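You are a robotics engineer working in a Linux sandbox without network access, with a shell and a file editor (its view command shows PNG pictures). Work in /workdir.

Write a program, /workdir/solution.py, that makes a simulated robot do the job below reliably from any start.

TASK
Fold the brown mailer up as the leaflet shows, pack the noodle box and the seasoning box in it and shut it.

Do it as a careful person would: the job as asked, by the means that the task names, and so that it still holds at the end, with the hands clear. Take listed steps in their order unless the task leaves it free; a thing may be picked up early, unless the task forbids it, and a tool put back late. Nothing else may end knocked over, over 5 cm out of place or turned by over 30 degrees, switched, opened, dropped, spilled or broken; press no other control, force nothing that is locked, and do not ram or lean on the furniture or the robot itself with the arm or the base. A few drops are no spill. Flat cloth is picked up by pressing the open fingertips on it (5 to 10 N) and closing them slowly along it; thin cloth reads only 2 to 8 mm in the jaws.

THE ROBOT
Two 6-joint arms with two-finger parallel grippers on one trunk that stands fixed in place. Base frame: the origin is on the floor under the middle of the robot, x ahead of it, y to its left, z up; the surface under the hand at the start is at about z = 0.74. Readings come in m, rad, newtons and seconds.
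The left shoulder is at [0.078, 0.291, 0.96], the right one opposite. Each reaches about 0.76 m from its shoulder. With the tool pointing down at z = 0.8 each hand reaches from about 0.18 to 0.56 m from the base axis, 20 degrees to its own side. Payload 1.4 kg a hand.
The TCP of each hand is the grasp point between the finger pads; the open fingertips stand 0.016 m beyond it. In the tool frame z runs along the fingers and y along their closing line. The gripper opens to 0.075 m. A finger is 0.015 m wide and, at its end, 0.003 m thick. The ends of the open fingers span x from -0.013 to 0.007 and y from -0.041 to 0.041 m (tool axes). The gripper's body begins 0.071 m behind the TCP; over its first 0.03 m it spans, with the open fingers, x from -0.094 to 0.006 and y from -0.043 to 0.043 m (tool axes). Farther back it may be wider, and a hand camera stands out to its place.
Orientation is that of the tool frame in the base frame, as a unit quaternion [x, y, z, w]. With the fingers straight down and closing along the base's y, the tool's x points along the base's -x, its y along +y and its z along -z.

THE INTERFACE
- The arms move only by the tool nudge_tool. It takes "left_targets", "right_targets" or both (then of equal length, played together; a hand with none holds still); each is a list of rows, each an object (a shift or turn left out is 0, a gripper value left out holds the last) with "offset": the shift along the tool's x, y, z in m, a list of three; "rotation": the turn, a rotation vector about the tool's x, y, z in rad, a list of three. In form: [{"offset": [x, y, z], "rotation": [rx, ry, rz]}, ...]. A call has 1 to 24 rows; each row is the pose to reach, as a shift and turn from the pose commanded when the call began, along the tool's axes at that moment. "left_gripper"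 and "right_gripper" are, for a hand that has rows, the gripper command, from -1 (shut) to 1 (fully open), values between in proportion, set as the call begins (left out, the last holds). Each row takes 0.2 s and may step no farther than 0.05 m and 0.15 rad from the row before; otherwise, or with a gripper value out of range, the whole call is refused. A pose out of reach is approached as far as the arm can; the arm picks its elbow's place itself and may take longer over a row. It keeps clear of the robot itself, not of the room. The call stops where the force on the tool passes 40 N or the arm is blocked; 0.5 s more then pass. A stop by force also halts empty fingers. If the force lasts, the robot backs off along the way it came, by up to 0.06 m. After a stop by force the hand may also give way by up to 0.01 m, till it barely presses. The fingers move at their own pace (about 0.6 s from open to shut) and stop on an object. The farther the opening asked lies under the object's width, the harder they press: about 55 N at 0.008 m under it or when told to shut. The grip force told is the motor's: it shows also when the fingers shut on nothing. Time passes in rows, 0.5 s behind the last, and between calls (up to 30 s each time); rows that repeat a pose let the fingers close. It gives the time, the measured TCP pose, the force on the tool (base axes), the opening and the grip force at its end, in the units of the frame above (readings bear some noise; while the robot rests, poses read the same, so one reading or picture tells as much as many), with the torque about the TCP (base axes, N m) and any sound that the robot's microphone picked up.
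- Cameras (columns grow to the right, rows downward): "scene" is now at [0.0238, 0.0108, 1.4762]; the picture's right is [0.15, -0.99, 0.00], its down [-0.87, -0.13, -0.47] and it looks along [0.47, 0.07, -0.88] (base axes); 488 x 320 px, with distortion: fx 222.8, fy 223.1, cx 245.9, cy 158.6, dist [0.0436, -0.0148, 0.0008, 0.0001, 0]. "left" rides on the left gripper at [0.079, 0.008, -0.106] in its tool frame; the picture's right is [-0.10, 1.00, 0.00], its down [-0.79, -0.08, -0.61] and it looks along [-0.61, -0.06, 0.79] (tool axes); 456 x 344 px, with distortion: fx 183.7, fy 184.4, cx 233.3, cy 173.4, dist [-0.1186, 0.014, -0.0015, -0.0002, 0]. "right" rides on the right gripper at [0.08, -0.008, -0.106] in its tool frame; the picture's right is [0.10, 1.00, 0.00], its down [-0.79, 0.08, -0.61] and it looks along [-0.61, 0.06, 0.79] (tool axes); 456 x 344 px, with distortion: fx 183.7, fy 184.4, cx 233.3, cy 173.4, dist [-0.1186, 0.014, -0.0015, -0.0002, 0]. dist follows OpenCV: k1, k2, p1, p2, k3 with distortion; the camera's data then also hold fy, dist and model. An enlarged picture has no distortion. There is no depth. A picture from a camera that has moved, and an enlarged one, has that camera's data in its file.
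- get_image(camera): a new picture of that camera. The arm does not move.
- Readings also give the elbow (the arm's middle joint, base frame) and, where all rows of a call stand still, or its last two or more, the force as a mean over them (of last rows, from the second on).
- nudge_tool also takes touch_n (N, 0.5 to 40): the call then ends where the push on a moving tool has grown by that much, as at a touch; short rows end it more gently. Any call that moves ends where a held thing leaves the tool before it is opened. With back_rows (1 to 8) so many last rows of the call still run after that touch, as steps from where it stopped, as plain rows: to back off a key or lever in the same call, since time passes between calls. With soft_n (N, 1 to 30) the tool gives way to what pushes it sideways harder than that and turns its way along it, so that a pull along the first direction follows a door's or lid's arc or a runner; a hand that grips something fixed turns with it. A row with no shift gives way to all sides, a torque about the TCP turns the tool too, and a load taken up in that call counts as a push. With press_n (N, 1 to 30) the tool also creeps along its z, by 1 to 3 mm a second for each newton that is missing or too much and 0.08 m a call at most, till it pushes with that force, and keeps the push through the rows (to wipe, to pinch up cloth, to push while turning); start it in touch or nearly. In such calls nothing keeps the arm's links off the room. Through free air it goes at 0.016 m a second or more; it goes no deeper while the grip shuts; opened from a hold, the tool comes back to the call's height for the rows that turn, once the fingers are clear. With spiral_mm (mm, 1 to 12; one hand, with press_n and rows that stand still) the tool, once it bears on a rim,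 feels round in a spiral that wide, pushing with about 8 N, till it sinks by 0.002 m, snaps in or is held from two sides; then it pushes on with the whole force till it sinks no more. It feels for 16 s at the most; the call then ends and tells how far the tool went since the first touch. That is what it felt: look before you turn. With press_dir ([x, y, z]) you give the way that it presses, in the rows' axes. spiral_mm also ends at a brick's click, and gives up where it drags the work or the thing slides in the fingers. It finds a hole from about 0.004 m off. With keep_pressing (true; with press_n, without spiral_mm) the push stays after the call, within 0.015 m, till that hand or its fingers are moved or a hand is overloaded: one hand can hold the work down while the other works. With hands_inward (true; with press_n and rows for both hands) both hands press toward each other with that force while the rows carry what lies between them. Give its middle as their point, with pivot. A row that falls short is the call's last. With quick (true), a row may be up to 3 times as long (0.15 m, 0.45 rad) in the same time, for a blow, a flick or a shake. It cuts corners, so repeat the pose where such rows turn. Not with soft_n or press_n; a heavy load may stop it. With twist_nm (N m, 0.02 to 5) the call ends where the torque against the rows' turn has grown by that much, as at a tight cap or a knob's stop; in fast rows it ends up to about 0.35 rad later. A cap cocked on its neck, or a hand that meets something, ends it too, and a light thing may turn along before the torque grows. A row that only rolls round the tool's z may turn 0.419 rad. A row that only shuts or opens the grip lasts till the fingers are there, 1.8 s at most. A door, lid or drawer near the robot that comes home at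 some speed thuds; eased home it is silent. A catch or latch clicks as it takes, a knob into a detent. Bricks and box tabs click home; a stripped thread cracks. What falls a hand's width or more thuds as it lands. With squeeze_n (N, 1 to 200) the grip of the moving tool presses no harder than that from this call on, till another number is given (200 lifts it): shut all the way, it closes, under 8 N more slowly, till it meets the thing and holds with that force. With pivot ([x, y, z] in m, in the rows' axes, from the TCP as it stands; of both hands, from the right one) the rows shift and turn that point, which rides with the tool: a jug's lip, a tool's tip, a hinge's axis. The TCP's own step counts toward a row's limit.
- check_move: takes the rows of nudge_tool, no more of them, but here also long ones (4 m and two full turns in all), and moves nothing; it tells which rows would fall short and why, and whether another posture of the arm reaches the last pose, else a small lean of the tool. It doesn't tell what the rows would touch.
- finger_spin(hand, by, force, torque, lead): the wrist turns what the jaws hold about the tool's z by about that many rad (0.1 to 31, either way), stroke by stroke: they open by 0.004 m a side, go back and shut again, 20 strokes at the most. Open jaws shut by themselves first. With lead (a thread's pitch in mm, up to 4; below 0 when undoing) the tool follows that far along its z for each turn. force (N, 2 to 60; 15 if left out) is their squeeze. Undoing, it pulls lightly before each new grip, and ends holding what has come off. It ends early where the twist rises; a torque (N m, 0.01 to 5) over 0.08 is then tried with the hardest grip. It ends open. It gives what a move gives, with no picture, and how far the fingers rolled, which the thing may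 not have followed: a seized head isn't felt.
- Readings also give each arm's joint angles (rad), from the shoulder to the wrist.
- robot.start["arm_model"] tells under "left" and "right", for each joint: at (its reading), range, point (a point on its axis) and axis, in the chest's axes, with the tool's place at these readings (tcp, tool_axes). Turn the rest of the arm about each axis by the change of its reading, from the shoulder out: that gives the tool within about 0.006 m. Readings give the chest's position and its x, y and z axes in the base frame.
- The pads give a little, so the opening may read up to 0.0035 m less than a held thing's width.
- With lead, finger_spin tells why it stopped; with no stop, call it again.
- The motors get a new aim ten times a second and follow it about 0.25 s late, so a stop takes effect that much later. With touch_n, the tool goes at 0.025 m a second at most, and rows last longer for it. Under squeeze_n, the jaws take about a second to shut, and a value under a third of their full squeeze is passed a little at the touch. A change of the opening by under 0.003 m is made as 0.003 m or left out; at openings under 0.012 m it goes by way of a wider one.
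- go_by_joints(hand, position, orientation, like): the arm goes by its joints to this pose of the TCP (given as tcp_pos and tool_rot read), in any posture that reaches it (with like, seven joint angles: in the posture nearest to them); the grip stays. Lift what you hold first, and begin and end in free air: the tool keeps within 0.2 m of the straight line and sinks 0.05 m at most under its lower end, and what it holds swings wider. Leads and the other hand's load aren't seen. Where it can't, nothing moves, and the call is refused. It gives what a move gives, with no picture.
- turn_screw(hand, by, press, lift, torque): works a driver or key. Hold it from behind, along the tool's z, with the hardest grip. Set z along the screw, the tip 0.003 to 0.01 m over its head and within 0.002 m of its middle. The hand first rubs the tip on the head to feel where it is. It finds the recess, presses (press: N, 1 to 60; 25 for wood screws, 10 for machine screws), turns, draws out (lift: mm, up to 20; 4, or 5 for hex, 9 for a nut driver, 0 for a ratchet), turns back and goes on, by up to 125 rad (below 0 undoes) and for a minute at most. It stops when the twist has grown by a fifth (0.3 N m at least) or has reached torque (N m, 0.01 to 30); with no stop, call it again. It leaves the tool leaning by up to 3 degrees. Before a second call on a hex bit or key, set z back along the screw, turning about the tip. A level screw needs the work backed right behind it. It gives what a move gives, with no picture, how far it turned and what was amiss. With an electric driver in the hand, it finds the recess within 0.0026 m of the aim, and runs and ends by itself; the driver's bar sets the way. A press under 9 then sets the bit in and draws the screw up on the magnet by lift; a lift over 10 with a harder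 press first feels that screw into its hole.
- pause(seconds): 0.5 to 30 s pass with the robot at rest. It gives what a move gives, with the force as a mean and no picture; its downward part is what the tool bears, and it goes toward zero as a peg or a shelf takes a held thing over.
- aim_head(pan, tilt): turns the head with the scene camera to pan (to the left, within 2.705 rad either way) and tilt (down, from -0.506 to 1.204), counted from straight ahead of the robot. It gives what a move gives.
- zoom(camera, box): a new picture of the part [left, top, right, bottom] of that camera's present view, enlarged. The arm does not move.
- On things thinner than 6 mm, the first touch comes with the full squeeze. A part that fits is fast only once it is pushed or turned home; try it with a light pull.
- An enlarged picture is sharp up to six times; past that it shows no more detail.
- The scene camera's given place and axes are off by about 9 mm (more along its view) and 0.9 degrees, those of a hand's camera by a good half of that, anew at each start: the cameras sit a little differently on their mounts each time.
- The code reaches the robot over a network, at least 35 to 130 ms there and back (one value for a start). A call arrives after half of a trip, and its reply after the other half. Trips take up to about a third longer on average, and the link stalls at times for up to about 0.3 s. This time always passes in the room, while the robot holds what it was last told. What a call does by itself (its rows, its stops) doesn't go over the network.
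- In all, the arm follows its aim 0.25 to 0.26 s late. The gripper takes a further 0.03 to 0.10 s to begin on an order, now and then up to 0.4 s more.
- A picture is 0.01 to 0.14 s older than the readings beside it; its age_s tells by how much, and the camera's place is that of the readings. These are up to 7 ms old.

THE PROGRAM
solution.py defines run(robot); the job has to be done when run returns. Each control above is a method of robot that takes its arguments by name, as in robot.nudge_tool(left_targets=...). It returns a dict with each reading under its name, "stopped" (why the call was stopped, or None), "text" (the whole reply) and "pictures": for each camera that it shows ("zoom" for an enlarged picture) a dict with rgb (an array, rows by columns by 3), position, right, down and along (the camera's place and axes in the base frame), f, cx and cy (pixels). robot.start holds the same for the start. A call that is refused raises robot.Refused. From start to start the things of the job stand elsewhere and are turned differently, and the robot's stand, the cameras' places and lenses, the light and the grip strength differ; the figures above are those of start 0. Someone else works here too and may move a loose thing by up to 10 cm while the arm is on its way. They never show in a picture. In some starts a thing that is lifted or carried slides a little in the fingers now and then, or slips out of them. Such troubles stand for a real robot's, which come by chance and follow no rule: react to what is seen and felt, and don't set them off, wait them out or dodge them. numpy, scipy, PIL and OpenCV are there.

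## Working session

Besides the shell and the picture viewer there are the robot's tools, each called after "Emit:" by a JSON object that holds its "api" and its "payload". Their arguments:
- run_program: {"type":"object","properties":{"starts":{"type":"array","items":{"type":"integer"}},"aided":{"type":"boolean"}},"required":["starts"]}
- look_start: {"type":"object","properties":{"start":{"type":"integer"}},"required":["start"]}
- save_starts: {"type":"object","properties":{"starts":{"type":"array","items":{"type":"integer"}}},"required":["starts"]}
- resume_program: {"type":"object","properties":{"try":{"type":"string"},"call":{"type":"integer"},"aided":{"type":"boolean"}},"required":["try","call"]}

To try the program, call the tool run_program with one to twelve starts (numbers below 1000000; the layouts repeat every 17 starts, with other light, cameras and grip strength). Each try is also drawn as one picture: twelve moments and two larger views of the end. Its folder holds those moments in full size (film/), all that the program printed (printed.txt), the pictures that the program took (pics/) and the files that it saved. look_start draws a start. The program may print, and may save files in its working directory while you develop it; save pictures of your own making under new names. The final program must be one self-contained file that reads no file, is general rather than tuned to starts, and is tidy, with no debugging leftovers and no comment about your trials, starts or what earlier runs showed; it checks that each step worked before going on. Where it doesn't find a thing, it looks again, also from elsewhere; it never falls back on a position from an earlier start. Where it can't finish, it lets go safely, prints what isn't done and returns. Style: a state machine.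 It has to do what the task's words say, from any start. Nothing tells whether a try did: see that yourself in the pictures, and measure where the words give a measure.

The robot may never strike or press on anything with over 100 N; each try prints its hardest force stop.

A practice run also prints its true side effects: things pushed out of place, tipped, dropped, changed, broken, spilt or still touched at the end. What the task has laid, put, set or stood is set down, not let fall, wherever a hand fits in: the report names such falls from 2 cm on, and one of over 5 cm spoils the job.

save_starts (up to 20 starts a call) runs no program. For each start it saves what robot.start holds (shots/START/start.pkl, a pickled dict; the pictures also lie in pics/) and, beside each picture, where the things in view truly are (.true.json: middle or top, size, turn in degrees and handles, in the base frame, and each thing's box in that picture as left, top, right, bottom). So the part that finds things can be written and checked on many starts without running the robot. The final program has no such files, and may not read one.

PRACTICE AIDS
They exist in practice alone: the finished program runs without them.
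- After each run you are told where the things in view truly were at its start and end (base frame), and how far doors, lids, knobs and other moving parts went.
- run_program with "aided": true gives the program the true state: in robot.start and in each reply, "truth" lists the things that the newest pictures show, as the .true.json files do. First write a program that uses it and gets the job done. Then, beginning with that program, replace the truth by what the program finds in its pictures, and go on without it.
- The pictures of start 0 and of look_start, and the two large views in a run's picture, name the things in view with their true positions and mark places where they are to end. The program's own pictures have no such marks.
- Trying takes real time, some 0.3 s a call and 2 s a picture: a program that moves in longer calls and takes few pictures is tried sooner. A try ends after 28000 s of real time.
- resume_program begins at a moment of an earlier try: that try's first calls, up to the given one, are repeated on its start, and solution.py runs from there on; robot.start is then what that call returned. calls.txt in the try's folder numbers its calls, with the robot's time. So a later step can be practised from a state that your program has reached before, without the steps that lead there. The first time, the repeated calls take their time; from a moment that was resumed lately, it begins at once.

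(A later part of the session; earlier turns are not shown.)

```bash
cd /workdir && cat src/j_fold.py src/k_steps.py
```

```text
# ---------------------------------------------------------------- folding

FINGER_END = np.array(block((-9, 6), (-3, 3), (0,)), float)
PEEL_WIDTH = 30.0


def set_angle(folded):
    """The angle to which a crease springs back after it has been held at this fold."""
    return 0.64 * folded - 7


def attitude(azimuth, lean, camera, side=1):
    """A hand that leans from the vertical to point toward an azimuth, with its camera toward another.

    The azimuths count from the mailer's x axis, or from its mirror image if `side` is -1.
    """
    pointing = vec(side * cos(azimuth) * sin(lean), sin(azimuth) * sin(lean), -cos(lean))
    return hand((0, 0, 0), pointing, vec(side * cos(camera), sin(camera), 0))


def schedule(side, *keys):
    """The attitude for each angle of a crease, from keys (angle, azimuth, lean, camera)."""
    angles, *columns = zip(*keys)
    return lambda angle: attitude(*(np.interp(angle, angles, c) for c in columns), side)


def ramp(*keys):
    """The function that runs straight through these keys (argument, value)."""
    return lambda x: np.interp(x, *zip(*keys))


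def touching(point, direction, turned):
    """Pose of a shut hand whose fingers' end meets a face at this point, going in this direction."""
    R = pose(R=turned[:3, :3])
    return pose(point - direction * (apply(R, FINGER_END) @ direction).max()) @ R


class Folder(Mover):

    def arm_toward(self, direction):
        """The arm on the side to which this direction of the mailer's frame points."""
        return self.left if (self.mailer.frame[:3, :3] @ direction)[1] > 0 else self.right

    def hold_down(self, arm, spot, force, *attitudes):
        """Pins the mailer with shut fingertips on a spot that lies flat, and rolls the hand through these attitudes."""
        pinnings = [touching(vec(*spot, CARD), -EZ, turned) for turned in attitudes]
        self.approach(arm, self.mailer.frame @ pinnings[0] @ shift(z=-45), 0)
        self.holder, way = arm, [self.mailer.frame @ T for T in pinnings]
        self.move({arm: [way[0] @ shift(z=-8), way[0]] + [arm.pushing(shift(z=-2) @ T, -force * EZ) for T in way]},
                  step=10, swing=4, rest=1)
        say(self, arm, tag="hold")
        if abs(arm.pose[2, 3] - way[-1][2, 3]) > 7 or arm.push[2] > -force / 2:
            raise Trouble("the %s hand does not bear on the card" % arm.name)
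        self.fit_mailer()

    def pinch(self, arm, grasp, opening=26.0):
        """Takes an upright panel between the fingers; `grasp` is the hand's pose in the mailer's frame."""
        self.approach(arm, self.mailer.frame @ grasp @ shift(z=-55), opening)
        self.holder, T = arm, self.mailer.frame @ grasp
        self.move({arm: [T @ shift(z=-45), T]}, step=15, rest=1)
        self.grip({arm: 0}, squeeze_n=200)
        say(self, arm, tag="pinch %.1f" % arm.width)
        if not 1 < arm.width < 7:
            raise Trouble("the %s hand has not got hold of the wall" % arm.name)

    def let_go(self, arm):
        """Lifts fingertips off the card that they pin."""
        T = shift(z=14) @ arm.pose
        self.move({arm: [arm.pose, T]}, step=7, rest=1)
        self.move({arm: [T @ shift(z=-45)]})
        say(self, arm, tag="let go")

    def slip_under(self, arm, T, outward):
        """Brings shut fingertips down beside a raised edge and slides them to the pose T under it, off the table."""
        T = shift(z=max(0, TABLE + 8 - T[2, 3])) @ T
        self.travel(arm, pose(32 * outward + 25 * EZ) @ T, 0)
        self.move({arm: [pose(30 * outward + 4 * EZ) @ T]}, step=12, rest=1)
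        say(self, arm, tag="beside %.1f" % (T[2, 3] - TABLE + 4))
        sunk = np.clip(T[2, 3] + 4 - arm.pose[2, 3], 0, 8)
        self.move({arm: [pose(22 * outward + sunk * EZ) @ T, pose(sunk * EZ) @ T]}, step=8)
        say(self, arm, tag="under")

    def peel(self, arm, edge, inward, length, force, camera):
        """Bends a flat panel up by the friction of a finger that presses on its free edge.

        `inward` is the azimuth from the edge to the crease, `force` what it takes to break the crease.
        """
        frame = self.mailer.frame
        turned, edge = pose(R=frame[:3, :3]) @ attitude(inward, 4, camera), apply(frame, (*edge, 0))
        inward = frame[:3, :3] @ vec(cos(inward), sin(inward), 0)
        radial = 2.7 * force

        def finger_at(along, height):
            return pose(edge + (along + PEEL_WIDTH / 2) * inward + (height + 1) * EZ) @ turned

        self.travel(arm, finger_at(-14, 35), PEEL_WIDTH)
        self.move({arm: [finger_at(-14, 8), arm.pushing(finger_at(-14, -3), -5 * EZ),
                         arm.pushing(finger_at(-2, -3), (radial + 1) * inward - 4 * EZ)]},
                  step=8, rest=1, squeeze_n=200)
        say(self, arm, tag="edge")
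        way = []
        for a in range(5, 61, 5):
            across = force * min(1, a / 20)
            push = (radial * cos(a) + across * sin(a)) * inward + (across * cos(a) - radial * sin(a)) * EZ
            way.append(arm.pushing(finger_at(length * (1 - cos(a)) - 2, length * sin(a)), push))
        self.move({arm: way}, step=9, rest=1)
        say(self, arm, tag="peeled")
        top = length * sin(60)
        self.move({arm: [finger_at(length / 2, top + 2), finger_at(-12, top + 8), finger_at(-20, top + 28)]}, step=12)

    def bearing(self, angles, panel, spot, turned):
        """Pose of a shut hand that bears on a spot of a panel's outer face when the mailer is folded so."""
        frame = self.mailer.changed(angles).frames()[panel]
        return touching(apply(frame, (*spot, 0)), frame[:3, 2], self.mailer.frame @ turned), frame[:3, 2]

    def bend(self, arm, hinge, spot, turned, start, goal, seconds=10.0, effort=None, give=None):
        """Pushes a panel round its crease, lets the fold set and leaves the panel as it springs back.

        At each angle, `turned` gives the hand's attitude, `effort` its force and `give` how the parent panel yields.
        """
        effort = effort or ramp((start, 0), (start + 30, 2))

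        def at(angle):
            angles = {hinge: angle, **({PANELS[hinge].parent: give(angle)} if give else {})}
            return self.bearing(angles, hinge, spot, turned(angle))

        brisk = min(goal, 130)
        stages = [np.linspace(start, brisk, int((brisk - start) / 9) + 2)]
        stages += [[angle] for angle in np.linspace(brisk, goal, int(np.ceil((goal - brisk) / 4)) + 1)[1:]]
        for angles in stages:
            self.move({arm: [arm.pushing(at(a)[0], effort(a) * at(a)[1]) for a in angles]}, step=12, rest=1)
        T, normal = at(goal)
        for _ in range(3):
            short = (T[:3, 3] - arm.pose[:3, 3]) @ normal
            say(self, arm, tag="bend %s %.0f short %.1f" % (hinge, goal, short))
            if short < 1.0 or arm.push @ normal > 18:
                break
            self.move({arm: [pose(min(short, 4) * normal) @ arm.aim]}, rest=1)
        self.read(self.robot.pause(seconds=seconds))
        say(self, arm, tag="held")
        self.move({arm: [at(a)[0] for a in np.linspace(goal, set_angle(goal) - 16, 7)]}, step=15)
        self.mailer = self.mailer.changed({hinge: set_angle(goal)})
        if hinge in ("front", "back"):
            self.mailer = self.mailer.changed({(hinge + " ear", side): 2 * (139 - goal) for side in (1, -1)})


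# ---------------------------------------------------------------- the leaflet's steps

SIDE_CREASES = "outer", "top", "inner"


def side_angles(side, outer, upper):
    """A side wall's creases, with the fold `upper` shared by the two along its top."""
    return {("outer", side): outer, ("top", side): upper / 2, ("inner", side): upper / 2}


def side_guesses(side):
    return [side_angles(side, *guess) for guess in ((0, 0), (30, 0), (50, 0), (50, 40), (50, 100), (90, 180))]


class Builder(Folder):

    @property
    def far(self):
        """The end of the mailer's x axis that points away from the robot, while its lid lies to a side."""
        return 1 if self.mailer.frame[0, 0] > 0 else -1

    def lift_edge(self, hinge, side, spot, edge, length):
        """Bends the tuck flap or the front wall a little, so that a finger gets under it."""
        for force in (5.3, 6.3, 7.3):
            self.slide_blank((50, 8))
            if self.mailer.angles[hinge] > 13:
                return
            holder, worker = self.arm_toward(-side * EY), self.arm_toward(side * EY)
            self.hold_down(holder, spot, 20, attitude(90 * side, 45, 180, self.far))
            self.peel(worker, edge, -90 * side, length, force, 90 + 90 * self.far)
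            self.let_go(holder)
            self.mailer = self.mailer.changed({hinge: 24})
            self.park()
            self.look_at_crease(hinge, 40)
        if self.mailer.angles[hinge] <= 13:
            raise Trouble("the %s edge does not come up" % hinge)

    def lift_edges(self):
        self.lift_edge("flap", 1, (0, 195), (0, 293.6), 56.6)
        self.lift_edge("front", -1, (30 * self.far, 0), (30 * self.far, -121), 62)

    def raise_back(self, worker):
        """Raises the back wall half way, with a finger under the tuck flap."""
        start, flap = self.mailer.angles["back"], self.mailer.angles["flap"]

        def under_flap(back, lid, flap):
            angles = {"back": back, "lid": lid, "flap": flap}
            return self.bearing(angles, "flap", (0, 275), attitude(270, 55, 180, self.far))

        self.slip_under(worker, under_flap(start, 0, flap - 6)[0], self.mailer.frame[:3, 1])
        way = [under_flap(a, 12 * min(1, (a - start) / 24), flap + 5 * min(1, (a - start) / 24))
               for a in (start + 4, start + 8, *np.linspace(start + 12, 104, 13))]
        self.move({worker: [worker.pushing(T, normal) for T, normal in way]}, step=20, rest=1)
        say(self, worker, tag="raise")
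        self.read(self.robot.pause(seconds=5))
        self.move({worker: [under_flap(a, lid, flap)[0] for a, lid in ((92, 9), (80, 5), (68, 2), (56, 0), (44, 0))]},
                  step=25)
        self.mailer = self.mailer.changed({"back": 54})
        if self.look_at_crease("back") < 40:
            raise Trouble("the back wall does not come up")

    def fold_back(self):
        self.slide_blank((50, 8))
        holder, worker = self.arm_toward(-EY), self.arm_toward(EY)
        self.hold_down(holder, (0, -32), 15, *(attitude(90, lean, 180, self.far) for lean in (35, 47, 58)))
        if self.mailer.angles["back"] < 40:
            self.raise_back(worker)
        outward, start = self.mailer.frame[:3, 1], self.mailer.angles["back"] - 10
        turned = schedule(self.far, (95, 270, 65, 180), (140, 270, 35, 180))
        T = self.bearing({"back": start}, "back", (0, 108), turned(start))[0]
        self.travel(worker, pose(80 * outward + 5 * EZ) @ T, 0, keep=8)
        self.bend(worker, "back", (0, 108), turned, start, 150 + 3 * self.failures, 25,
                  ramp((50, 0), (80, 3), (134, 4), (146, 10)))
        self.move({worker: [pose(60 * outward + 10 * EZ) @ worker.pose]})
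        self.let_go(holder)
        self.park()
        if self.look_at_crease("back") < 80 - 2 * self.failures:
            raise Trouble("the back wall springs back")

    def fold_front(self):
        self.slide_blank((50, 8))
        holder, worker = self.arm_toward(EY), self.arm_toward(-EY)
        self.hold_down(holder, (-24 * self.far, 26), 15, attitude(26, 28, 180, self.far))
        outward, spot = -self.mailer.frame[:3, 1], (-24 * self.far, -106)
        turned = schedule(self.far, (40, 90, 55, 180), (100, 90, 64, 180))
        start = self.mailer.angles["front"]
        self.slip_under(worker, self.bearing({"front": start - 6}, "front", spot, turned(start))[0], outward)
        self.bend(worker, "front", spot, turned, start + 4, 155 + 2 * self.failures, 25,
                  ramp((25, 0), (45, 3), (134, 3), (146, 10)))
        self.move({worker: [pose(40 * outward + 40 * EZ) @ worker.pose]})
        self.let_go(holder)
        self.park()
        if self.look_at_crease("front") < 82 - 2 * self.failures:
            raise Trouble("the front wall springs back")

    def front_grasp(self, x, lean, side):
        """A hand that pinches the front wall and leans toward this end of it."""
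        wall = inverse(self.mailer.frame) @ self.mailer.frames()["front"]
        return pose(apply(wall, (x * side, -98, CARD / 2))) @ attitude(180, lean, 0, side)

    def face_front(self):
        """Takes the mailer by its front wall to where this faces the robot, unless it stands there."""
        goal = placed(np.clip(self.far_limit - 235, 355, 380), 0, -90)
        for _ in range(4):
            self.look_at_mailer()
            if (vec(*apart(self.mailer.frame, goal)) < (20, 6)).all():
                return
            way = line(self.mailer.frame, goal)
            holds = [(self.right if side > 0 else self.left, self.front_grasp(x, lean, side))
                     for x, lean in ((35, 20), (26, 47), (0, 5)) for side in (-self.far, self.far)]
            holds = [(arm, grasp) for arm, grasp in holds if arm.margin([T @ grasp for T in way]) > 0.05
                     and self.can_reach(arm, [way[0] @ grasp @ shift(z=-z) for z in (0, 55)], 26, self.room(arm, ["front"]))]
            if not holds:
                raise Trouble("no hand can turn the mailer")
            arm, grasp = holds[0]
            self.pinch(arm, grasp)
            self.move({arm: [T @ grasp for T in line(self.mailer.frame, goal)]}, step=20, swing=5, rest=2)
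            self.mailer = self.mailer.changed(frame=goal)
            if self.fit_mailer(spread=LYING * 2):
                self.move({arm: [goal @ inverse(self.mailer.frame) @ arm.aim]}, step=8, swing=3, rest=2)
                self.mailer = self.mailer.changed(frame=goal)
            say(self, arm, tag="turned")
            self.let_loose()
        raise Trouble("the mailer does not come round")

    def hold_front(self, side, force):
        """The hand that does not work on this side pinches the front wall and presses the mailer on the table."""
        self.face_front()
        holder, grasp = self.arm_toward(-side * EX), self.front_grasp(26, 47, -side)
        self.pinch(holder, grasp)
        self.move({holder: [holder.pushing(self.mailer.frame @ grasp, -force * EZ)]}, step=4, rest=1)

    def let_loose(self):
        """The holding hand lets go of the front wall."""
        holder = self.holder
        self.move({holder: [holder.pose]})
        self.grip({holder: 26})
        self.move({holder: [holder.aim @ shift(z=-55)]}, step=20)
        self.park(holder)

    def fold_ear(self, arm, hinge, spot, turned, give=None):
        """Folds an ear over, further each time, until it stays square to its wall."""
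        rest = self.look_at_crease(hinge)
        for goal in (156, 161, 166):
            if rest >= 85:
                return
            T = self.bearing({hinge: rest - 14}, hinge, spot, turned(rest - 14))[0]
            self.travel(arm, T @ shift(z=-40), 0, keep=8)
            self.bend(arm, hinge, spot, turned, rest - 14, goal, give=give)
            self.move({arm: [arm.pose @ shift(z=-60)]})
            rest = self.look_at_crease(hinge)
        if rest < 85:
            raise Trouble("the %s springs back" % hinge[0])

    def right_back(self, side):
        """Brings the back wall upright again, by a push on a wing of the lid."""
        worker, turned = self.arm_toward(side * EX), attitude(172, 55, 0, side)
        start = self.mailer.angles["back"] - 9
        way = [self.bearing({"back": a}, ("wing", side), (125 * side, 190), turned)[0] for a in np.linspace(start, 93, 6)]
        self.travel(worker, way[0] @ shift(z=-50), 0, keep=10)
        self.move({worker: way}, step=15, rest=2)
        say(self, worker, tag="upright")
        self.move({worker: way[-2:1:-1] + [way[2] @ shift(z=-60)]}, step=12)
        self.mailer = self.mailer.changed({"back": 84})

    def set_ears(self, side):
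        """Makes the ears of a side stand square, and the back wall upright."""
        worker, back = self.arm_toward(side * EX), self.mailer.angles["back"]
        give = None if self.locked else ramp((100, back), (147, min(back, 76)))
        self.fold_ear(worker, ("back ear", side), (134 * side, 83),
                      schedule(side, (20, 193, 49, 285), (145, 110, 47, 250)), give)
        self.fold_ear(worker, ("front ear", side), (137 * side, -83), schedule(side, (20, 163, 40, 217), (145, 188, 38, 195)))
        if self.mailer.angles["back"] < 85 and not self.locked:
            self.right_back(side)

    def fold_ears(self, side):
        self.hold_front(side, 14)
        self.set_ears(side)
        self.park(self.arm_toward(side * EX))
        self.let_loose()

    def raise_side(self, side):
        """Tilts the mailer so that a finger gets under a side flap, and folds this up."""
        worker, holder = self.arm_toward(side * EX), self.holder
        grasp, turned = self.front_grasp(26, 47, -side), attitude(180, 55, 270, side)
        frame = self.mailer.frame
        outward = side * frame[:3, 0]

        def under(angle, radius):
            return self.bearing({("outer", side): angle}, ("outer", side), (side * (SIDE_X + radius), -35), turned)

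        self.travel(worker, pose(40 * outward + 30 * EZ) @ under(0, 125)[0], 0)
        self.move({holder: [frame @ turn(EY, -7 * side, (-SIDE_X * side, 0, 0)) @ grasp]}, step=5, swing=2, rest=1)
        say(self, holder, tag="tilted")
        self.slip_under(worker, under(0, 112)[0], outward)
        self.move({holder: [holder.pushing(frame @ grasp, -12 * EZ)], worker: [under(12, 114)[0]]}, step=6, swing=2, rest=1)
        way = [under(*key) for key in ((22, 114), (32, 112), (42, 108), (50, 95), (56, 75), (60, 52))]
        self.move({worker: [worker.pushing(T, 1.5 * normal) for T, normal in way]}, step=14)
        say(self, worker, tag="raised")
        self.bend(worker, ("outer", side), (side * (SIDE_X + 52), -35), lambda angle: turned, 66, 96, 6)
        self.move({worker: [pose(70 * outward + 10 * EZ) @ worker.pose]})
        self.park(worker)
        self.look_at_mailer(side_guesses(side))
        if self.mailer.angles["outer", side] < 35:
            raise Trouble("the side wall does not come up")

    def astride(self, side, angles, depth, tilt, width=None):
        """An open hand with one fingertip on the inner wall, `depth` from its crease, and the other outside.

        Gives its pose, the way the fingertip pushes and the opening at which the other one meets the outer wall.
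        """
        turned = turn(EY, side * tilt) @ attitude(90, 40 - tilt / 5, 270)
        angles = {(name, side): a for name, a in zip(SIDE_CREASES, angles)}
        T, normal = self.bearing(angles, ("inner", side), (side * (INNER_X + depth), -5), turned)
        if width is None:
            width = (SIDE_X + CARD / 2 - side * (inverse(self.mailer.frame) @ T)[0, 3]) / cos(tilt) - 2
        across = T[:3, 1] * np.sign(side * T[:3, 1] @ self.mailer.frame[:3, 0])
        return pose((width / 2 + 2) * across) @ T, normal, width

    def roll_side(self, side):
        worker = self.arm_toward(side * EX)
        outward = side * self.mailer.frame[:3, 0]
        opening = self.astride(side, (90, 90, 0), 18, 55)[2]

        def opened(outer, top, force):
            T, normal, _ = self.astride(side, (outer, top, 0), 18, 55, opening)
            return worker.pushing(T, force * normal - 5 * (top / 90) ** 2 * outward)

        start = self.mailer.angles["outer", side] - 5
        self.travel(worker, pose(35 * outward) @ opened(start, 0, 0), opening, keep=8)
        self.move({worker: [opened(a, 0, 1) for a in np.linspace(start, 90, 5)]}, step=12)
        for tops in ((8, 20, 35), (50, 65), (80, 92)):
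            self.move({worker: [opened(90, top, 7) for top in tops]}, step=6, rest=1)
            say(self, worker, tag="top %d" % tops[-1])
        for top, inner, depth, tilt, down in ((95, 15, 22, 45, 6), (95, 30, 28, 28, 5), (95, 46, 35, 10, 3), (95, 60, 42, 0, 1)):
            T, _, width = self.astride(side, (90, top, inner), depth, tilt)
            self.move({worker: [worker.pushing(T, -5 * outward - down * EZ)]}, {worker: width}, swing=5, rest=1, squeeze_n=25)
            say(self, worker, tag="close %d" % width)
        home = 0
        for tilt in (0,) + (8, -2) * 7:
            at = shift(side * (SIDE_X + CARD / 2 - worker.width / 2), -5, 24)
            T = self.mailer.frame @ at @ turn(EY, side * tilt) @ attitude(90, 40, 270)
            self.move({worker: [worker.pushing(T, -3 * outward - 3 * EZ)]}, {worker: 0}, swing=4, rest=1, squeeze_n=25)
            say(self, worker, tag="rock %d" % tilt)
            home += worker.width < 10.3
            if home == 2:
                break
        self.move({worker: [worker.pose]})
        self.grip({worker: worker.width + 20})
        self.move({worker: [shift(z=75) @ worker.aim]}, step=20)
        self.mailer = self.mailer.changed(side_angles(side, 90, 180))
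        self.park(worker)
        self.look_at_mailer(side_guesses(side))
        say(self, worker, tag="rolled")
        if self.mailer.angles["outer", side] < 78:
            raise Trouble("the inner wall does not stay down")

    def seat_side(self, side):
        """Presses on the rolled wall's top, so that its tabs go home."""
        worker = self.arm_toward(side * EX)
        T = self.mailer.frame @ touching(vec(92 * side, 0, 67), -EZ, attitude(90, 30, 0, side))
        self.travel(worker, shift(z=25) @ T, 0, keep=10)
        self.move({worker: [shift(z=6) @ T, T]}, step=8, rest=1)
        for force in (10, 22):
            self.move({worker: [worker.pushing(shift(z=-1) @ T, -force * EZ)]}, rest=2)
            say(self, worker, tag="seat %d %s" % (force, worker.force))
        self.let_go(worker)
        self.park(worker)

    def fold_side(self, side):
        """Makes a double side wall round the ears."""
        self.hold_front(side, 12)
        clicks = self.clicks
        if self.mailer.angles["outer", side] < 35:
            self.set_ears(side)
            self.raise_side(side)
        if self.mailer.angles["outer", side] < 78:
            self.roll_side(side)
        self.seat_side(side)
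        self.let_loose()
        self.look_at_mailer(side_guesses(side))
        if self.mailer.angles["outer", side] < 78 or (self.clicks == clicks and not self.failures):
            raise Trouble("the side wall's tabs have not gone home")
        square = {(name, side): 90.0 for name in SIDE_CREASES + ("front ear", "back ear")}
        self.mailer = self.mailer.changed(square)
        self.locked |= set(square)
```

```bash
cd /workdir && cat src/l_shut.py src/m_job.py
```

```text
# ---------------------------------------------------------------- packing and shutting

TUCK_X = -40.0
LID_GUESSES = [{"lid": lid, "flap": flap} for lid in range(0, 90, 22) for flap in (25, 60, 92)]


class Packer(Builder):

    def packed_box(self, name, level):
        """The box as it is seen inside the mailer, lying this high, or None."""
        picture = self.scene(apply(self.mailer.frame, block((-90, 90), (-58, 58), (0, 50))))
        box = find_box(name, picture, self.white, TABLE + level)
        log("packed", box and (inverse(self.mailer.frame) @ box.frame)[:3, 3], box and yaw_of(box.frame), self.robot.tstr())
        if box and (abs(apply(inverse(self.mailer.frame), box.frame[:3, 3])[:2]) < (SIDE_X, WALL_Y)).all():
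            return box
        return None

    def pack(self, name):
        """Sets a box into the mailer: the noodle box on the base, the seasoning box on the noodle box."""
        self.face_front()
        spot = vec(0, 13, CARD)
        if name == "seasoning box":
            spot = apply(inverse(self.mailer.frame) @ self.boxes["noodle box"].frame, BOX_SIZES["noodle box"][2] * EZ)
        if not self.failures or not self.packed_box(name, spot[2]):
            self.clear_box(name, mailer_points(self.mailer)[::4])
            self.put_in(self.boxes[name], spot)
            self.look_at_mailer()
        box = self.packed_box(name, spot[2])
        if box is None:
            raise Trouble("the %s is not to be seen in the mailer" % name)
        self.boxes[name] = box

    def put_in(self, box, spot):
        arm, grasp = self.arm_for(box), self.grasps(box)[0]
        tipped = turn(EX, 14, (0, -box.size[1] / 2, 0))

        def over(height):
            return self.mailer.frame @ shift(*spot[:2], height) @ tipped @ hand(grasp[:3, 3], -EZ, -arm.side * EX)

        self.take_box(arm, box, grasp)
        self.move({arm: [shift(z=25) @ box.frame @ grasp]}, step=15)
        self.approach(arm, shift(x=-15) @ over(85), None, keep=12)
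        lead = self.steer(arm, [(over(76), 0 * EZ)], step=15)
        lead = self.steer(arm, [(over(spot[2] + 8), 0 * EZ)], lead, step=15)
        self.move({arm: [pose(lead) @ over(spot[2] - 3)]}, step=4, rest=1)
        say(self, arm, tag="down")
        arm.load = []
        self.grip({arm: box.size[1] + 4})
        self.grip({arm: box.size[1] + 12})
        self.move({arm: [over(spot[2]) @ shift(z=-25), over(spot[2] + 10) @ shift(z=-60)]}, step=15)
        self.park(arm)

    def fold_wing(self, side):
        """One finger pushes a wing round while the other gets behind the lid; then the jaws close on both."""
        worker, hinge = self.arm_toward(side * EX), ("wing", side)
        self.hold_front(side, 14)
        give = ramp((-14, 0), (15, 9), (90, 0))

        def at(angle, width):
            T, normal = self.bearing({hinge: angle, "lid": give(angle)}, hinge, (side * (WING_X + 32), 160), attitude(174, 69, 354, side))
            return pose((width / 2 + 1.5) * self.mailer.frame[:3, 1]) @ T, normal * np.interp(angle, (0, 30, 100, 125), (0, 3, 3, 0))

        rest, goal = self.look_at_crease(hinge), 152
        for _ in range(3):
            if rest >= 86:
                break
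            self.travel(worker, at(rest - 14, 52)[0] @ shift(z=-40), 52, keep=8)
            lead = self.steer(worker, [at(a, 52) for a in np.linspace(rest - 14, 103, 12)], step=12)
            say(self, worker, tag="round")
            for angle in (113, 125, 138, goal):
                width = 32 * sin(angle) + CARD + max(0, 130 - angle) / 2
                lead = self.steer(worker, [at(angle, width)], lead, widths={worker: width}, step=6, squeeze_n=25)
                say(self, worker, tag="wing %d w%.0f" % (angle, width))
            self.read(self.robot.pause(seconds=10))
            say(self, worker, tag="held")
            self.move({worker: [at(120, 52)[0], at(100, 52)[0], at(75, 52)[0], at(75, 52)[0] @ shift(z=-50)]}, {worker: 52}, step=12)
            self.mailer = self.mailer.changed({hinge: set_angle(goal)})
            rest = self.look_at_crease(hinge)
            goal += min(90 - rest, 8)
        self.park(worker)
        self.let_loose()
        if self.look_at_crease(hinge) < 84:
            raise Trouble("the wing springs back")

    def look_at_lid(self):
        """Fits lid and tuck flap to a picture from beside the mailer, as the head sees both nearly edge on."""
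        arm = self.right
        views = [self.mailer.frame @ shift(205, -20, 180) @ attitude(175, lean, 180) for lean in (58, 52, 46)]
        self.travel(arm, max(views, key=lambda T: min(arm.margin([T]), 0.1)), FULL_WIDTH, rest=2, keep=30)
        pictures, loose = [self.hand_picture(arm)], {"lid": 9.0, "flap": 12.0}
        keep_look(self, pictures, "side", None)
        fit = max((Fit(self.mailer.changed(guess), pictures, vec(4, 4, 3, 0.7, 0.7, 1.5), loose)
                   for guess in LID_GUESSES), key=lambda f: f.score)
        seen_log(self, fit, loose)
        if fit.share < 0.5:
            raise Trouble("the lid does not look as it should")
        self.mailer = self.mailer.changed({hinge: fit.mailer.angles[hinge] for hinge in loose})
        return self.mailer.angles["lid"], self.mailer.angles["flap"]

    def on_flap_edge(self, lid, flap):
        """A nearly level hand that lies with a finger's flank on the tuck flap's edge, and the force that it takes."""
        frames = self.mailer.changed({"lid": lid, "flap": flap}).frames()
        R = pose(R=self.mailer.frame[:3, :3]) @ attitude(92, 76, 2)
        up = R[:3, 1] * np.sign(R[2, 1])
        at = apply(frames["flap"], (0, 293.6, CARD / 2)) + 14 * R[:3, 2] + (4.5 + max(0, lid + flap - 100) / 4) * up
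        return pose(at) @ R, -frames["lid"][:3, 1] * np.clip(flap - self.mailer.angles["flap"], 0, 25) / (7 * sin(flap))

    def over_lid(self, lean):
        """A hand that closes across the lid's front edge, with its fingers' lowest corners at 0, and the way it opens."""
        aslant = np.interp(lean, (10, 40), (30, 15))
        T = pose(R=self.mailer.frame[:3, :3]) @ turn(EX, lean) @ shift(z=6 * sin(aslant)) @ attitude(180, aslant, 0)
        return T, self.mailer.frame[:3, :3] @ vec(0, cos(lean), sin(lean))

    def astride_lid(self, lid, flap, lean, width=None):
        """An open hand with a fingertip on the tuck flap, the force that it takes and the opening that meets the lid."""
        frames = self.mailer.changed({"lid": lid, "flap": flap}).frames()
        T, across = self.over_lid(lean)
        tip, normal = apply(frames["flap"], (TUCK_X, FLAP_Y + 36, 0)), frames["lid"][:3, 2]
        force = frames["flap"][:3, 2] * 4 * np.clip((flap - self.mailer.angles["flap"]) / 45, 0, 1)
        if width is None:
            width = (apply(frames["lid"], (0, FLAP_Y, 0)) - tip) @ normal / (across @ normal)
            force = force + 3 * normal
        return pose(tip + width / 2 * across) @ T, force, width

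    def block_back(self):
        """The left fingertips stand on the table behind the back wall, so that the mailer cannot slide off."""
        arm = self.left
        behind = touching(vec(TUCK_X, WALL_Y + CARD / 2, 3), -EY, attitude(195, 49, 275, -1))
        self.approach(arm, self.mailer.frame @ shift(0, 22, 35) @ behind, 0)
        self.holder, T, back = arm, self.mailer.frame @ behind, self.mailer.frame[:3, 1]
        lead = self.steer(arm, [(pose(12 * back + 8 * EZ) @ T, 0 * EZ), (pose(5 * EZ - back) @ T, -back)], step=10)
        self.move({arm: [pose(lead) @ arm.pushing(pose(-back - EZ) @ T, -10 * EZ - back)]}, step=5, rest=1)
        say(self, arm, tag="block")
        self.look_at_mailer()

    def fold_flap(self):
        """Presses on the tuck flap's edge, so that it folds while the lid stays up."""
        arm, lid, flap = self.right, self.mailer.angles["lid"], self.mailer.angles["flap"]
        T = self.on_flap_edge(lid, flap)[0]
        self.travel(arm, shift(z=25) @ T, 0, keep=12)
        lead = self.steer(arm, [(shift(z=7) @ T, 0 * EZ)], step=8)
        for flaps in np.linspace(flap, 106, 9).reshape(3, 3):
            lead = self.steer(arm, [self.on_flap_edge(lid + (f - flap) / 10, f) for f in flaps], lead, step=8)
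            say(self, arm, tag="flap %d lead %s" % (flaps[-1], lead.round()))
        self.read(self.robot.pause(seconds=5))
        self.move({arm: [self.on_flap_edge(lid + 4, f)[0] for f in (85, 70, 55, 40)] + [shift(z=30) @ T]}, step=12)
        self.mailer = self.mailer.changed({"flap": 58})
        if self.look_at_lid()[1] < 48:
            raise Trouble("the tuck flap springs back")

    def on_lid(self, lid, lean, width):
        """A hand of this opening whose upper fingertip bears on the lid near its front, and the force that it takes."""
        frame = self.mailer.changed({"lid": lid}).frames()["lid"]
        T, across = self.over_lid(lean)
        return pose(apply(frame, (TUCK_X, FLAP_Y - 28, 0)) - width / 2 * across) @ T, 4 * frame[:3, 2]

    def tuck(self):
        """Astride the lid's front edge, the right hand leads the flap in behind the front wall and presses the lid home."""
        arm, lid, flap = self.right, self.mailer.angles["lid"], self.mailer.angles["flap"]
        T = self.astride_lid(lid, flap, 8, 60)[0]
        self.travel(arm, shift(z=30) @ T, 60, keep=10)
        lead = self.steer(arm, [(shift(z=8) @ T, 0 * EZ)], step=8)
        way = [self.astride_lid(lid + (f - flap) / 7, f, 6, 60)[:2] for f in np.linspace(flap, 106, 5)]
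        lead = self.steer(arm, way, lead, step=8)
        say(self, arm, tag="down lead %s" % lead.round())
        for keys in (((14, 110, 4),), ((22, 112, 9), (30, 113, 15)), ((40, 114, 23), (50, 115, 31)), ((59, 115, 38), (68, 114, 42))):
            way = [self.astride_lid(*key) for key in keys]
            lead = self.steer(arm, [key[:2] for key in way], lead, widths={arm: way[-1][2]}, step=6, swing=4, squeeze_n=25)
            say(self, arm, tag="tuck %s w%.0f lead %s" % (keys[-1][:2], way[-1][2], lead.round()))
        for lid, lean, width in ((69, 26, 43), (72, 16, 54), (80, 16, 54), (89, 16, 54)):
            lead = self.steer(arm, [self.on_lid(lid, lean, width)], lead, widths={arm: width}, step=5, swing=4)
            say(self, arm, tag="lid %d" % lid)
        T = self.on_lid(90, 16, 54)[0]
        self.move({arm: [pose(lead) @ arm.pushing(T, -10 * EZ)]}, rest=1)
        self.read(self.robot.pause(seconds=20))
        say(self, arm, tag="pressed")
        self.move({arm: [T, shift(z=20) @ T]}, step=5)
        self.move({arm: [shift(z=130) @ T]})
        self.mailer = self.mailer.changed({"lid": 88, "flap": 92})

    def shut(self):
        self.face_front()
        if self.look_at_lid()[1] < 48:
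            self.fold_flap()
        self.block_back()
        self.tuck()
        self.let_go(self.left)
        self.read(self.robot.pause(seconds=20))
        shut = min(self.look_at_lid()) > 80
        self.look_at_mailer()
        self.park()
        if not shut:
            raise Trouble("the lid does not stay shut")


# ---------------------------------------------------------------- the state machine

class Job(Packer):

    def find_things(self):
        self.move({arm: [shift(z=max(1, 930 - arm.pose[2, 3])) @ arm.pose] for arm in self.arms})
        self.park()
        self.search_mailer(Mailer(np.eye(4)))
        self.survey()
        for name in BOX_SIZES:
            self.look_at_box(name)

    def back_out(self, arm):
        """Frees a hand from whatever it touches; a box that it still holds goes back to where it was taken."""
        if arm.load and arm.width > 15:
            self.travel(arm, shift(z=20) @ arm.taken_at, keep=10)
            return self.set_down(arm, arm.taken_at)
        arm.load = []
        if arm.pose[2, 3] > TABLE + 280 or abs(arm.aimed - PARKED).max() < 0.05:
            return
        self.sweep(arm, [arm.joints])
        if arm.width > 1.5:
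            self.grip({arm: arm.width + 22})
        for upward in (0.2, 1.0, 5.0):
            T = pose(60 * unit(upward * EZ - arm.pose[:3, 2])) @ arm.pose
            if self.can_reach(arm, [T], arm.width, Room([], self.far_limit)):
                return self.move({arm: [T]}, step=12)

    def recover(self, guesses):
        """Lets go, the holding hand last, and looks at the mailer before and after the arms are parked."""
        steps = [lambda arm=arm: self.back_out(arm) for arm in sorted(self.arms, key=lambda arm: arm is self.holder)]
        if self.mailer:
            steps += [lambda: self.look_at_mailer(guesses), self.park, lambda: self.look_at_mailer(guesses)]
        for step in steps:
            try:
                step()
            except (Trouble, self.robot.Refused) as trouble:
                print("While letting go:", trouble)


class State:
    """A step of the job, the state that follows it, and how the creases may stand if it breaks off."""

    def __init__(self, step, following, *guesses):
        self.step, self.following, self.guesses = step, following, sum(guesses, [])


def ear_guesses(side):
    return crease_guesses(("back ear", side)) + crease_guesses(("front ear", side))


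STATES = {
    "find the things": State(Job.find_things, "calibrate the cameras"),
    "calibrate the cameras": State(lambda job: job.learn_errors(6), "make room"),
    "make room": State(Job.make_room, "slide the blank"),
    "slide the blank": State(Job.slide_blank, "calibrate the arms"),
    "calibrate the arms": State(lambda job: job.learn_errors(9), "lift the edges"),
    "lift the edges": State(Job.lift_edges, "fold the back wall", crease_guesses("flap", 40), crease_guesses("front", 40)),
    "fold the back wall": State(Job.fold_back, "fold the front wall", crease_guesses("back")),
    "fold the front wall": State(Job.fold_front, "fold the right ears", crease_guesses("front")),
    "fold the right ears": State(lambda job: job.fold_ears(1), "fold the left ears", ear_guesses(1)),
    "fold the left ears": State(lambda job: job.fold_ears(-1), "fold the right side", ear_guesses(-1)),
    "fold the right side": State(lambda job: job.fold_side(1), "fold the left side", side_guesses(1)),
    "fold the left side": State(lambda job: job.fold_side(-1), "pack the noodle box", side_guesses(-1)),
    "pack the noodle box": State(lambda job: job.pack("noodle box"), "pack the seasoning box"),
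    "pack the seasoning box": State(lambda job: job.pack("seasoning box"), "fold the right wing"),
    "fold the right wing": State(lambda job: job.fold_wing(1), "fold the left wing", crease_guesses(("wing", 1))),
    "fold the left wing": State(lambda job: job.fold_wing(-1), "shut the lid", crease_guesses(("wing", -1))),
    "shut the lid": State(Job.shut, None, LID_GUESSES),
}
MOST_FAILURES = 4


def run(robot):
    job, name = Job(robot), "find the things"
    while name:
        checkpoint(job, name)
        state = STATES[name]
        try:
            state.step(job)
            name, job.failures = state.following, 0
        except (Trouble, robot.Refused) as trouble:
            print("Trouble in '%s': %s" % (name, trouble))
            job.failures += 1
            job.recover(state.guesses)
            if job.failures == MOST_FAILURES:
                print("Not done:", ", ".join(list(STATES)[list(STATES).index(name):]))
                return
    print("The mailer is folded, packed and shut.")
```

```bash
cd /workdir && cat dev/st.sh dev/ov.sh; cat dev/hooks.py | head -150; bash dev/st.sh 059_111 fold_the_right_ears | cut -c1-260 | head -60
```

```text
# st.sh RUN_START STATE [drop regex]: the log of one attempt at a state
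cd /workdir; awk -v s="checkpoint $2 call" 'index($0,"== checkpoint")==1{p=index($0,s)>0} p' runs/${1/_/_start}/log.txt | grep -v "anchor\|pan,\|held thing\|${3:-zzzz}" | sed -e 's/[NS]\[[^]]*\] y[-0-9]* t[0-9]* //g' -e 's/ [LR]w=9[0-9]//g' -e 's/ t0 / /' -e 's/  */ /g' -e 's/\[ /[/g' -e 's/\. / /g' -e 's/\.\]/]/g' -e 's/\(y-\?[0-9]*\)\.0/\1/' -e 's/, 74[12]\]/]/' -e 's/ [0-9]*s / /' -e 's/ T=2[0-9]$//' -e 's/(the readings.*//' | cut -c1-170
# ov.sh RUN : troubles and ends of all starts of a run
cd /workdir; for d in runs/$1_start*; do echo "#### ${d##*start}"; grep -E '^(\*\*|   !!|   !F|== end)' $d/log.txt | grep -v 'held thing\|click' | sed -e 's/(the readings.*//' -e "s/^\*\* Trouble in //" -e 's/a move was cut short: //' -e 's/^\(\*\* Not done: [^,]*\),.*/\1/' -e 's/out of reach, approached as far as the arm can: //' | cut -c1-170; done

# ======== development hooks (not part of the final program)
import pickle, time, sys, base64, zlib, traceback
np.set_printoptions(precision=1, suppress=True, linewidth=220)
_LOG = open('log.txt', 'a')
def log(*a): print(*a, file=_LOG, flush=True)
SHORT = {'front wall': 'F', 'back wall': 'B', 'lid': 'Lid', 'tuck flap': 'T'}
LONG = {'front wall': 'front', 'back wall': 'back', 'lid': 'lid', 'tuck flap': 'flap'}
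for _s, _g in (('left', -1), ('right', 1)):
    for _n, _k, _l in (('front ear', 'fe', 'front ear'), ('back ear', 'be', 'back ear'), ('outer wall', 'o', 'outer'), ('wall top', 't', 'top'), ('inner wall', 'i', 'inner'), ('lid wing', 'w', 'wing')):
        SHORT[_s + ' ' + _n] = _s[0].upper() + _k; LONG[_s + ' ' + _n] = (_l, _g)
class Spy:
    def __init__(s, robot, n=0):
        s._r = robot; s.start = robot.start; s.Refused = robot.Refused; s.n = n; s.T = {}; s.t = 0; s.angles = {}; s.note(robot.start)
    def note(s, r):
        t = r.get('truth') or []
        if 'left_moment' in r: s.last = r
        s.now = {x['name']: x for x in (t['things'] if isinstance(t, dict) else t)}; s.T.update(s.now); s.t = r.get('time_s', s.t)
        s.angles.update({LONG[n[13:]]: x['now'] for n, x in s.now.items() if 'now' in x and n[13:] in LONG})
    def __getattr__(s, name):
        def f(**k):
            r = getattr(s._r, name)(**k); s.n += 1; s.note(r)
            x = ' | '.join(l for l in r['text'].split('\n') if l and not l.startswith(('time_s', 'left_', 'right_', 'chest', 'head pan')) and 'joints allow' not in l and 'stops so far' not in l)
            if x and name in ('nudge_tool', 'pause', 'go_by_joints'): log('   !! #%d' % s.n, x[:260])
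            for a in ('left', 'right'):
                F = r.get(a + '_contact_force')
                if name == 'nudge_tool' and np.linalg.norm(F) > 30: log('   !F #%d' % s.n, a, F)
            return r
        return f
    def tstr(s):
        m = s.now.get('brown mailer')
        o = '' if not m else 'M%s y%s t%s ' % ([int(round(v * 1000)) for v in m['centre']], m['yaw'], m.get('tilt'))
        o += ''.join('%s%s y%.0f t%s ' % (n[0].upper(), [int(round(v * 1000)) for v in t['centre']], t['yaw'], t.get('tilt')) for n, t in s.now.items() if n.endswith(' box') and abs(t['centre'][1]) < 0.2)
        return o + ' '.join('%s=%.0f' % (SHORT[n[13:]], t['now']) for n, t in sorted(s.now.items()) if 'now' in t and n[13:] in SHORT and abs(t['now']) > 1.5 and (n[13:] in ('lid', 'tuck flap') or 'wing' in n or abs(t['now'] - 90) > 2.5))
def say(w, *arms, tag=''):
    for a in arms: pickle.dump((a.name, tag, a.aimed, a.joints, a.force, np.array(w.robot.last[a.name + '_moment'])), open('rec.pkl', 'ab'))
    Mi = inverse(w.mailer.frame)
    log('#%d %.0fs' % (w.robot.n, w.robot.t), tag, *['%s %s P%s w%.0f' % (a.name[0], apply(Mi, a.pose[:3, 3]), (Mi[:3, :3] @ a.push).round(), a.width) for a in arms], w.robot.tstr())
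def seen_log(w, f, loose):
    R = {v: SHORT[k] for k, v in LONG.items()}; m = w.robot.now.get('brown mailer'); T = f.mailer.frame
    off = '' if not m else 'off%s %.1f' % ((T[:2, 3] - 1000 * np.array(m['centre'][:2])).round(), wrap(yaw_of(T) - m['yaw']))
    log('   look#%d %.2f n%d' % (w.robot.n, f.share, f.count), off, ' '.join('%s=%.0f/%.0f' % (R[h], f.mailer.angles[h], w.robot.angles.get(h, 0)) for h in HINGES if abs(f.mailer.angles[h] - w.robot.angles.get(h, 0)) > 2.5 or loose.get(h, 0) > 5))
def keep_look(w, pictures, guesses, spread):
    P = [dict(rgb=p.rgb, eye=p.eye, f=p.focus[0], fy=p.focus[1], cx=p.centre[0], cy=p.centre[1], dist=p.lens, covered=p.covered) for p in pictures]
    pickle.dump((w.robot.n, P, w.mailer.frame, w.mailer.angles, guesses, spread, dict(w.robot.angles), w.robot.now.get('brown mailer')), open('looks.pkl', 'ab'))
_CL = {}
def _enc(o, memo):
    if type(o).__name__ in _CL and not isinstance(o, type):
        if id(o) not in memo:
            memo[id(o)] = d = {'__c': type(o).__name__}; d['v'] = {k: _enc(v, memo) for k, v in vars(o).items() if k not in ('robot', 'shots')}
        return memo[id(o)]
    if isinstance(o, dict): return {k: _enc(v, memo) for k, v in o.items()}
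    if isinstance(o, (list, tuple)): return type(o)(_enc(v, memo) for v in o)
    return o
def _dec(o, memo):
    if isinstance(o, dict) and '__c' in o:
        if id(o) not in memo:
            memo[id(o)] = x = object.__new__(_CL[o['__c']]); x.__dict__.update({k: _dec(v, memo) for k, v in o['v'].items()})
        return memo[id(o)]
    if isinstance(o, dict): return {k: _dec(v, memo) for k, v in o.items()}
    if isinstance(o, (list, tuple)): return type(o)(_dec(v, memo) for v in o)
    return o
def _classes(): _CL.update({k: v for k, v in globals().items() if isinstance(v, type) and k in ('Worker', 'Mover', 'Job', 'Folder', 'Packer', 'Arm', 'Mailer', 'Sighting', 'Box', 'Solid')})
def checkpoint(w, name):
    w.heard = ''; _classes(); pickle.dump((w.robot.n, w.robot.angles, _enc(w, {})), open('ck_%s.pkl' % name, 'wb')); log('== checkpoint', name, 'call', w.robot.n, 't %.0f' % w.robot.t, w.robot.tstr())
def restore(robot, blob, cls):
    _classes(); n, ang, e = pickle.loads(zlib.decompress(base64.b64decode(blob))); e['__c'] = cls.__name__; w = _dec(e, {}); w.robot = Spy(robot, n); w.robot.angles = {**ang, **w.robot.angles}; w.heard = ''
    for k, v in NEW_FIELDS.items(): w.__dict__.setdefault(k, v)
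    for a in w.arms: a.__dict__.setdefault('adrift', False)
    return w
NEW_FIELDS = {}
RESUME = None
```

```bash
cd /workdir && grep "== checkpoint" runs/059_start111/log.txt | cut -c1-100 | head -30; bash dev/st.sh 059_111 fold_right_ears | head -60
```

```text
== checkpoint find_things call 0 t 0 M[460, 88, 741] y-150.0 t0 
== checkpoint calibrate_cameras call 13 t 10 M[460, 88, 741] y-150.0 t0 
== checkpoint make_room call 43 t 68 M[460, 88, 741] y-150.0 t0 
== checkpoint slide_blank call 70 t 107 M[460, 88, 741] y-150.0 t0 
== checkpoint calibrate_arms call 104 t 177 M[402, -3, 742] y-177.0 t0 
== checkpoint lift_edges call 146 t 249 M[402, -3, 742] y-177.0 t0 
== checkpoint fold_back_wall call 192 t 358 M[402, -3, 741] y-177.0 t0 
== checkpoint fold_front_wall call 221 t 444 M[402, -4, 741] y-177.0 t0 
== checkpoint fold_right_ears call 247 t 516 M[403, -7, 741] y-177.0 t0 
== checkpoint fold_left_ears call 303 t 640 M[390, 1, 741] y-90.0 t0 
== checkpoint fold_right_side call 357 t 754 M[391, 3, 741] y-90.0 t0 
== checkpoint fold_right_side1 call 401 t 847 M[400, 17, 741] y-86.0 t0 
== checkpoint fold_right_side2 call 441 t 921 M[399, 6, 741] y-87.0 t0 
== checkpoint fold_right_ears call 247 t 516 M[403, -7] y-177 
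 look#248 0.91 n286 off[-7 2] 1.1 Lbe=-22/-17
 look#251 0.91 n30 off[-8 3] 1.1 Lbe=-22/-17
#253 pinch 2.6 r [35.2 -57.3 44.1] P[-1 -1 -4] w3 M[403, -8] y-176 B=87 Lfe=-30 Rbe=-17 Rfe=-30
 look#255 0.90 n266 off[-8 2] 0.5 
#256 turned r [32.8 -56.3 43.7] P[1 0 -1] w3 M[389, 2] y-90 B=86 Lfe=-30 Rbe=-17 Rfe=-30
 look#261 0.90 n353 off[-7 2] 0.5 
 look#263 0.94 n286 off[-7 2] 0.6 
#265 pinch 2.6 l [-27 -61.4 41.6] P[4 1 -6] w3 M[390, 3] y-90 B=85 Lbe=-17 Lfe=-30 Rfe=-30
 look#267 0.91 n259 off[-8 2] 0.6 Rbe=-17/-17
#276 bend ('back ear', 1) 156 short -3.2 r [58.8 49 36.6] P[-5 8 -11] w0 M[390, 2] y-90 B=73 Lfe=-30 Rbe=153 Rfe=-30
#277 held r [58.5 49.3 36.5] P[-4 6 -9] w0 M[390, 2] y-90 B=73 Lfe=-30 Rbe=154 Rfe=-30
 look#280 0.85 n226 off[-7 2] 0.7 B=75/73 Lid=-4/0 T=24/22 Rbe=94/92
 look#281 0.86 n226 off[-7 2] 0.7 B=75/73 Lid=-5/0 T=25/22 Rfe=-30/-30
#291 bend ('front ear', 1) 156 short -2.7 r [61.7 -39.5 22.9] P[-4 -1 -2] w0 M[390, 2] y-90 B=73 Lbe=-17 Lfe=-30 Rfe=159
#292 held r [61.3 -40.2 22.9] P[-3 -0 -1] w0 M[390, 2] y-90 B=73 Lbe=-17 Lfe=-30 Rfe=160
 look#295 0.85 n221 off[-7 2] 0.6 B=75/73 Lid=-5/0 T=25/22 Rfe=96/96 Rbe=95/92
#297 upright r [125.6 62.8 130.8] P[-2 1 -2] w0 M[390, 1] y-90 Lbe=-17 Lfe=-30 Rfe=96
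```

```bash
cd /workdir && bash dev/st.sh 059_111 fold_left_ears | head -30; bash dev/st.sh 059_111 fold_right_side | head -40
```

```text
== checkpoint fold_left_ears call 303 t 640 M[390, 1] y-90 
 look#304 0.92 n337 off[-7 3] 0.6 
 look#306 0.96 n277 off[-7 3] 0.5 
#308 pinch 2.6 r [24.1 -59.8 42.3] P[1 1 1] w3 M[391, 2] y-90 Lfe=-30 Rfe=96
 look#310 0.93 n247 off[-8 3] 0.8 Lbe=-18/-17
#319 bend ('back ear', -1) 156 short -4.6 l [-50.4 47.5 39.6] P[3 9 -10] w0 M[391, 3] y-90 B=40 Lbe=132 Lfe=-30 Rfe=96
#320 held l [-50.4 48.1 39.7] P[2 7 -9] w0 M[391, 3] y-90 B=39 Lbe=132 Lfe=-30 Rfe=96
 look#323 0.58 n138 off[-8 2] 0.8 B=89/51 Lbe=66/68
#333 bend ('back ear', -1) 161 short -4.5 l [-56.6 52.8 35.8] P[2 4 -7] w0 M[391, 3] y-90 B=51 Lbe=68 Lfe=-30 Rfe=96
#334 held l [-56.4 53.1 35.6] P[1 3 -5] w0 M[391, 3] y-90 B=51 Lbe=68 Lfe=-30 Rfe=96
 look#337 0.52 n122 off[-8 2] 0.9 B=89/47 Lbe=97/63
 look#338 0.51 n121 off[-8 3] 0.8 B=89/47 Lfe=-30/-30 Lbe=98/63
#348 bend ('front ear', -1) 156 short -3.6 l [-61 -40.3 23.8] P[3 -0 -1] w0 M[391, 3] y-90 B=47 Lbe=63 Lfe=157 Rfe=96
#349 held l [-60.7 -40.8 24.4] P[2 0 -0] w0 M[391, 3] y-90 B=47 Lbe=63 Lfe=158 Rfe=96
 look#352 0.51 n122 off[-8 3] 0.9 B=89/47 Lfe=95/94 Lbe=98/63
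== checkpoint fold_right_side call 357 t 754 M[391, 3] y-90 
 look#358 0.59 n210 off[-8 2] 0.9 B=89/47 Rbe=95/92 Lbe=99/63
 look#360 0.64 n175 off[-8 1] 1.0 B=88/47 Rbe=97/92 Lbe=99/63
#362 pinch 2.6 l [-26.8 -61.6 39.4] P[1 1 -2] w3 M[391, 3] y-90 B=47 Lbe=63 Lfe=94 Rfe=96
 look#364 0.60 n152 off[-8 2] 0.9 B=86/47 Rbe=97/92 Lbe=99/63
 look#365 0.61 n157 off[-8 2] 0.9 B=84/47 Rfe=97/96 Rbe=98/92 Lbe=99/63
#367 upright r [124.8 54.9 130.4] P[-0 1 -1] w0 M[391, 3] y-90 B=47 Lbe=63 Lfe=94 Rfe=96
#370 tilted l [-35.4 -59.4 45.1] P[3 0 -1] w3 M[391, 7, 749] y-90 t4 B=47 Lbe=63 Lfe=94 Lo=4 Rfe=96
#372 beside 12.0 r [240.9 -36.5 10.6] P[1 1 2] w0 M[391, 7, 749] y-90 t5 B=47 Lbe=63 Lfe=94 Lo=4 Rfe=96
#373 under r [212.4 -39 6.7] P[-2 2 -0] w0 M[391, 7, 749] y-90 t5 B=47 Lbe=63 Lfe=94 Lo=4 Rfe=96
#375 raised r [122.6 -41.2 61.9] P[-8 2 -9] w0 M[391, 7] y-89 B=47 Lbe=63 Lfe=94 Rfe=96 Ro=66
#376 bend ('outer', 1) 96 short 0.5 r [96 -38.3 53.2] P[-4 1 -2] w0 M[391, 7] y-89 B=47 Lbe=63 Lfe=94 Rfe=96
#377 held r [95.7 -38 53.5] P[-3 1 -1] w0 M[391, 7] y-89 B=47 Lbe=63 Lfe=94 Rfe=96
 look#381 0.59 n152 off[-8 3] 0.5 B=84/47 Rbe=99/92 Ro=48/49 Rt=2/0 Ri=0/1 Lbe=99/63
#384 top 35 r [98.2 -13.2 68 ] P[-8 3 -6] w44 M[391, 6] y-89 B=47 Lbe=63 Lfe=94 Rbe=95 Rfe=100 Ri=12 Rt=25
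#385 top 65 r [89.6 -13.5 59.4] P[-8 3 -9] w44 M[391, 6] y-89 B=48 Lbe=63 Lfe=94 Rbe=104 Rfe=104 Ri=12 Rt=54
#386 top 92 r [84.2 -10.5 56.5] P[-18 7 -20] w46 M[392, 8] y-89 B=50 Lbe=63 Lfe=94 Rbe=108 Rfe=138 Ri=12 Rt=60
#387 close 41 r [77.6 1.6 60.9] P[-16 6 -23] w43 M[394, 12] y-87 B=50 Lbe=63 Lfe=94 Rbe=110 Rfe=155 Ri=12 Rt=61
 !F #388 right [-10.3, -21.4, 25.0]
#388 close 37 r [70.7 11.9 65.5] P[-19 13 -35] w37 M[399, 16] y-84 B=51 Lbe=63 Lfe=94 Rbe=111 Rfe=156 Ri=15 Rt=62
 !! #389 stopped in row 3 (right hand): the force on the tool passed its limit at 43 N 
** Trouble in 'fold the right side': a move was cut short: stopped in row 3 (right hand): the force on the tool passed its limit at 43 N 
 look#396 0.60 n150 off[-8 1] 0.5 B=82/51 Rbe=96/92 Ro=63/61 Rt=25/35 Ri=13/4 Lbe=99/63
 left [0 -0.3 0.2 0.4 0.5 0.2] stops so far: 1, the hardest at 43 N
 right [-0.2 -0.3 0.1 -0.5 -0.7 -0.5] stops so far: 1, the hardest at 43 N
 look#401 0.56 n204 off[-8 2] 1.0 B=82/51 Ro=52/60 Rt=27/35 Ri=10/4 Lbe=101/63
```

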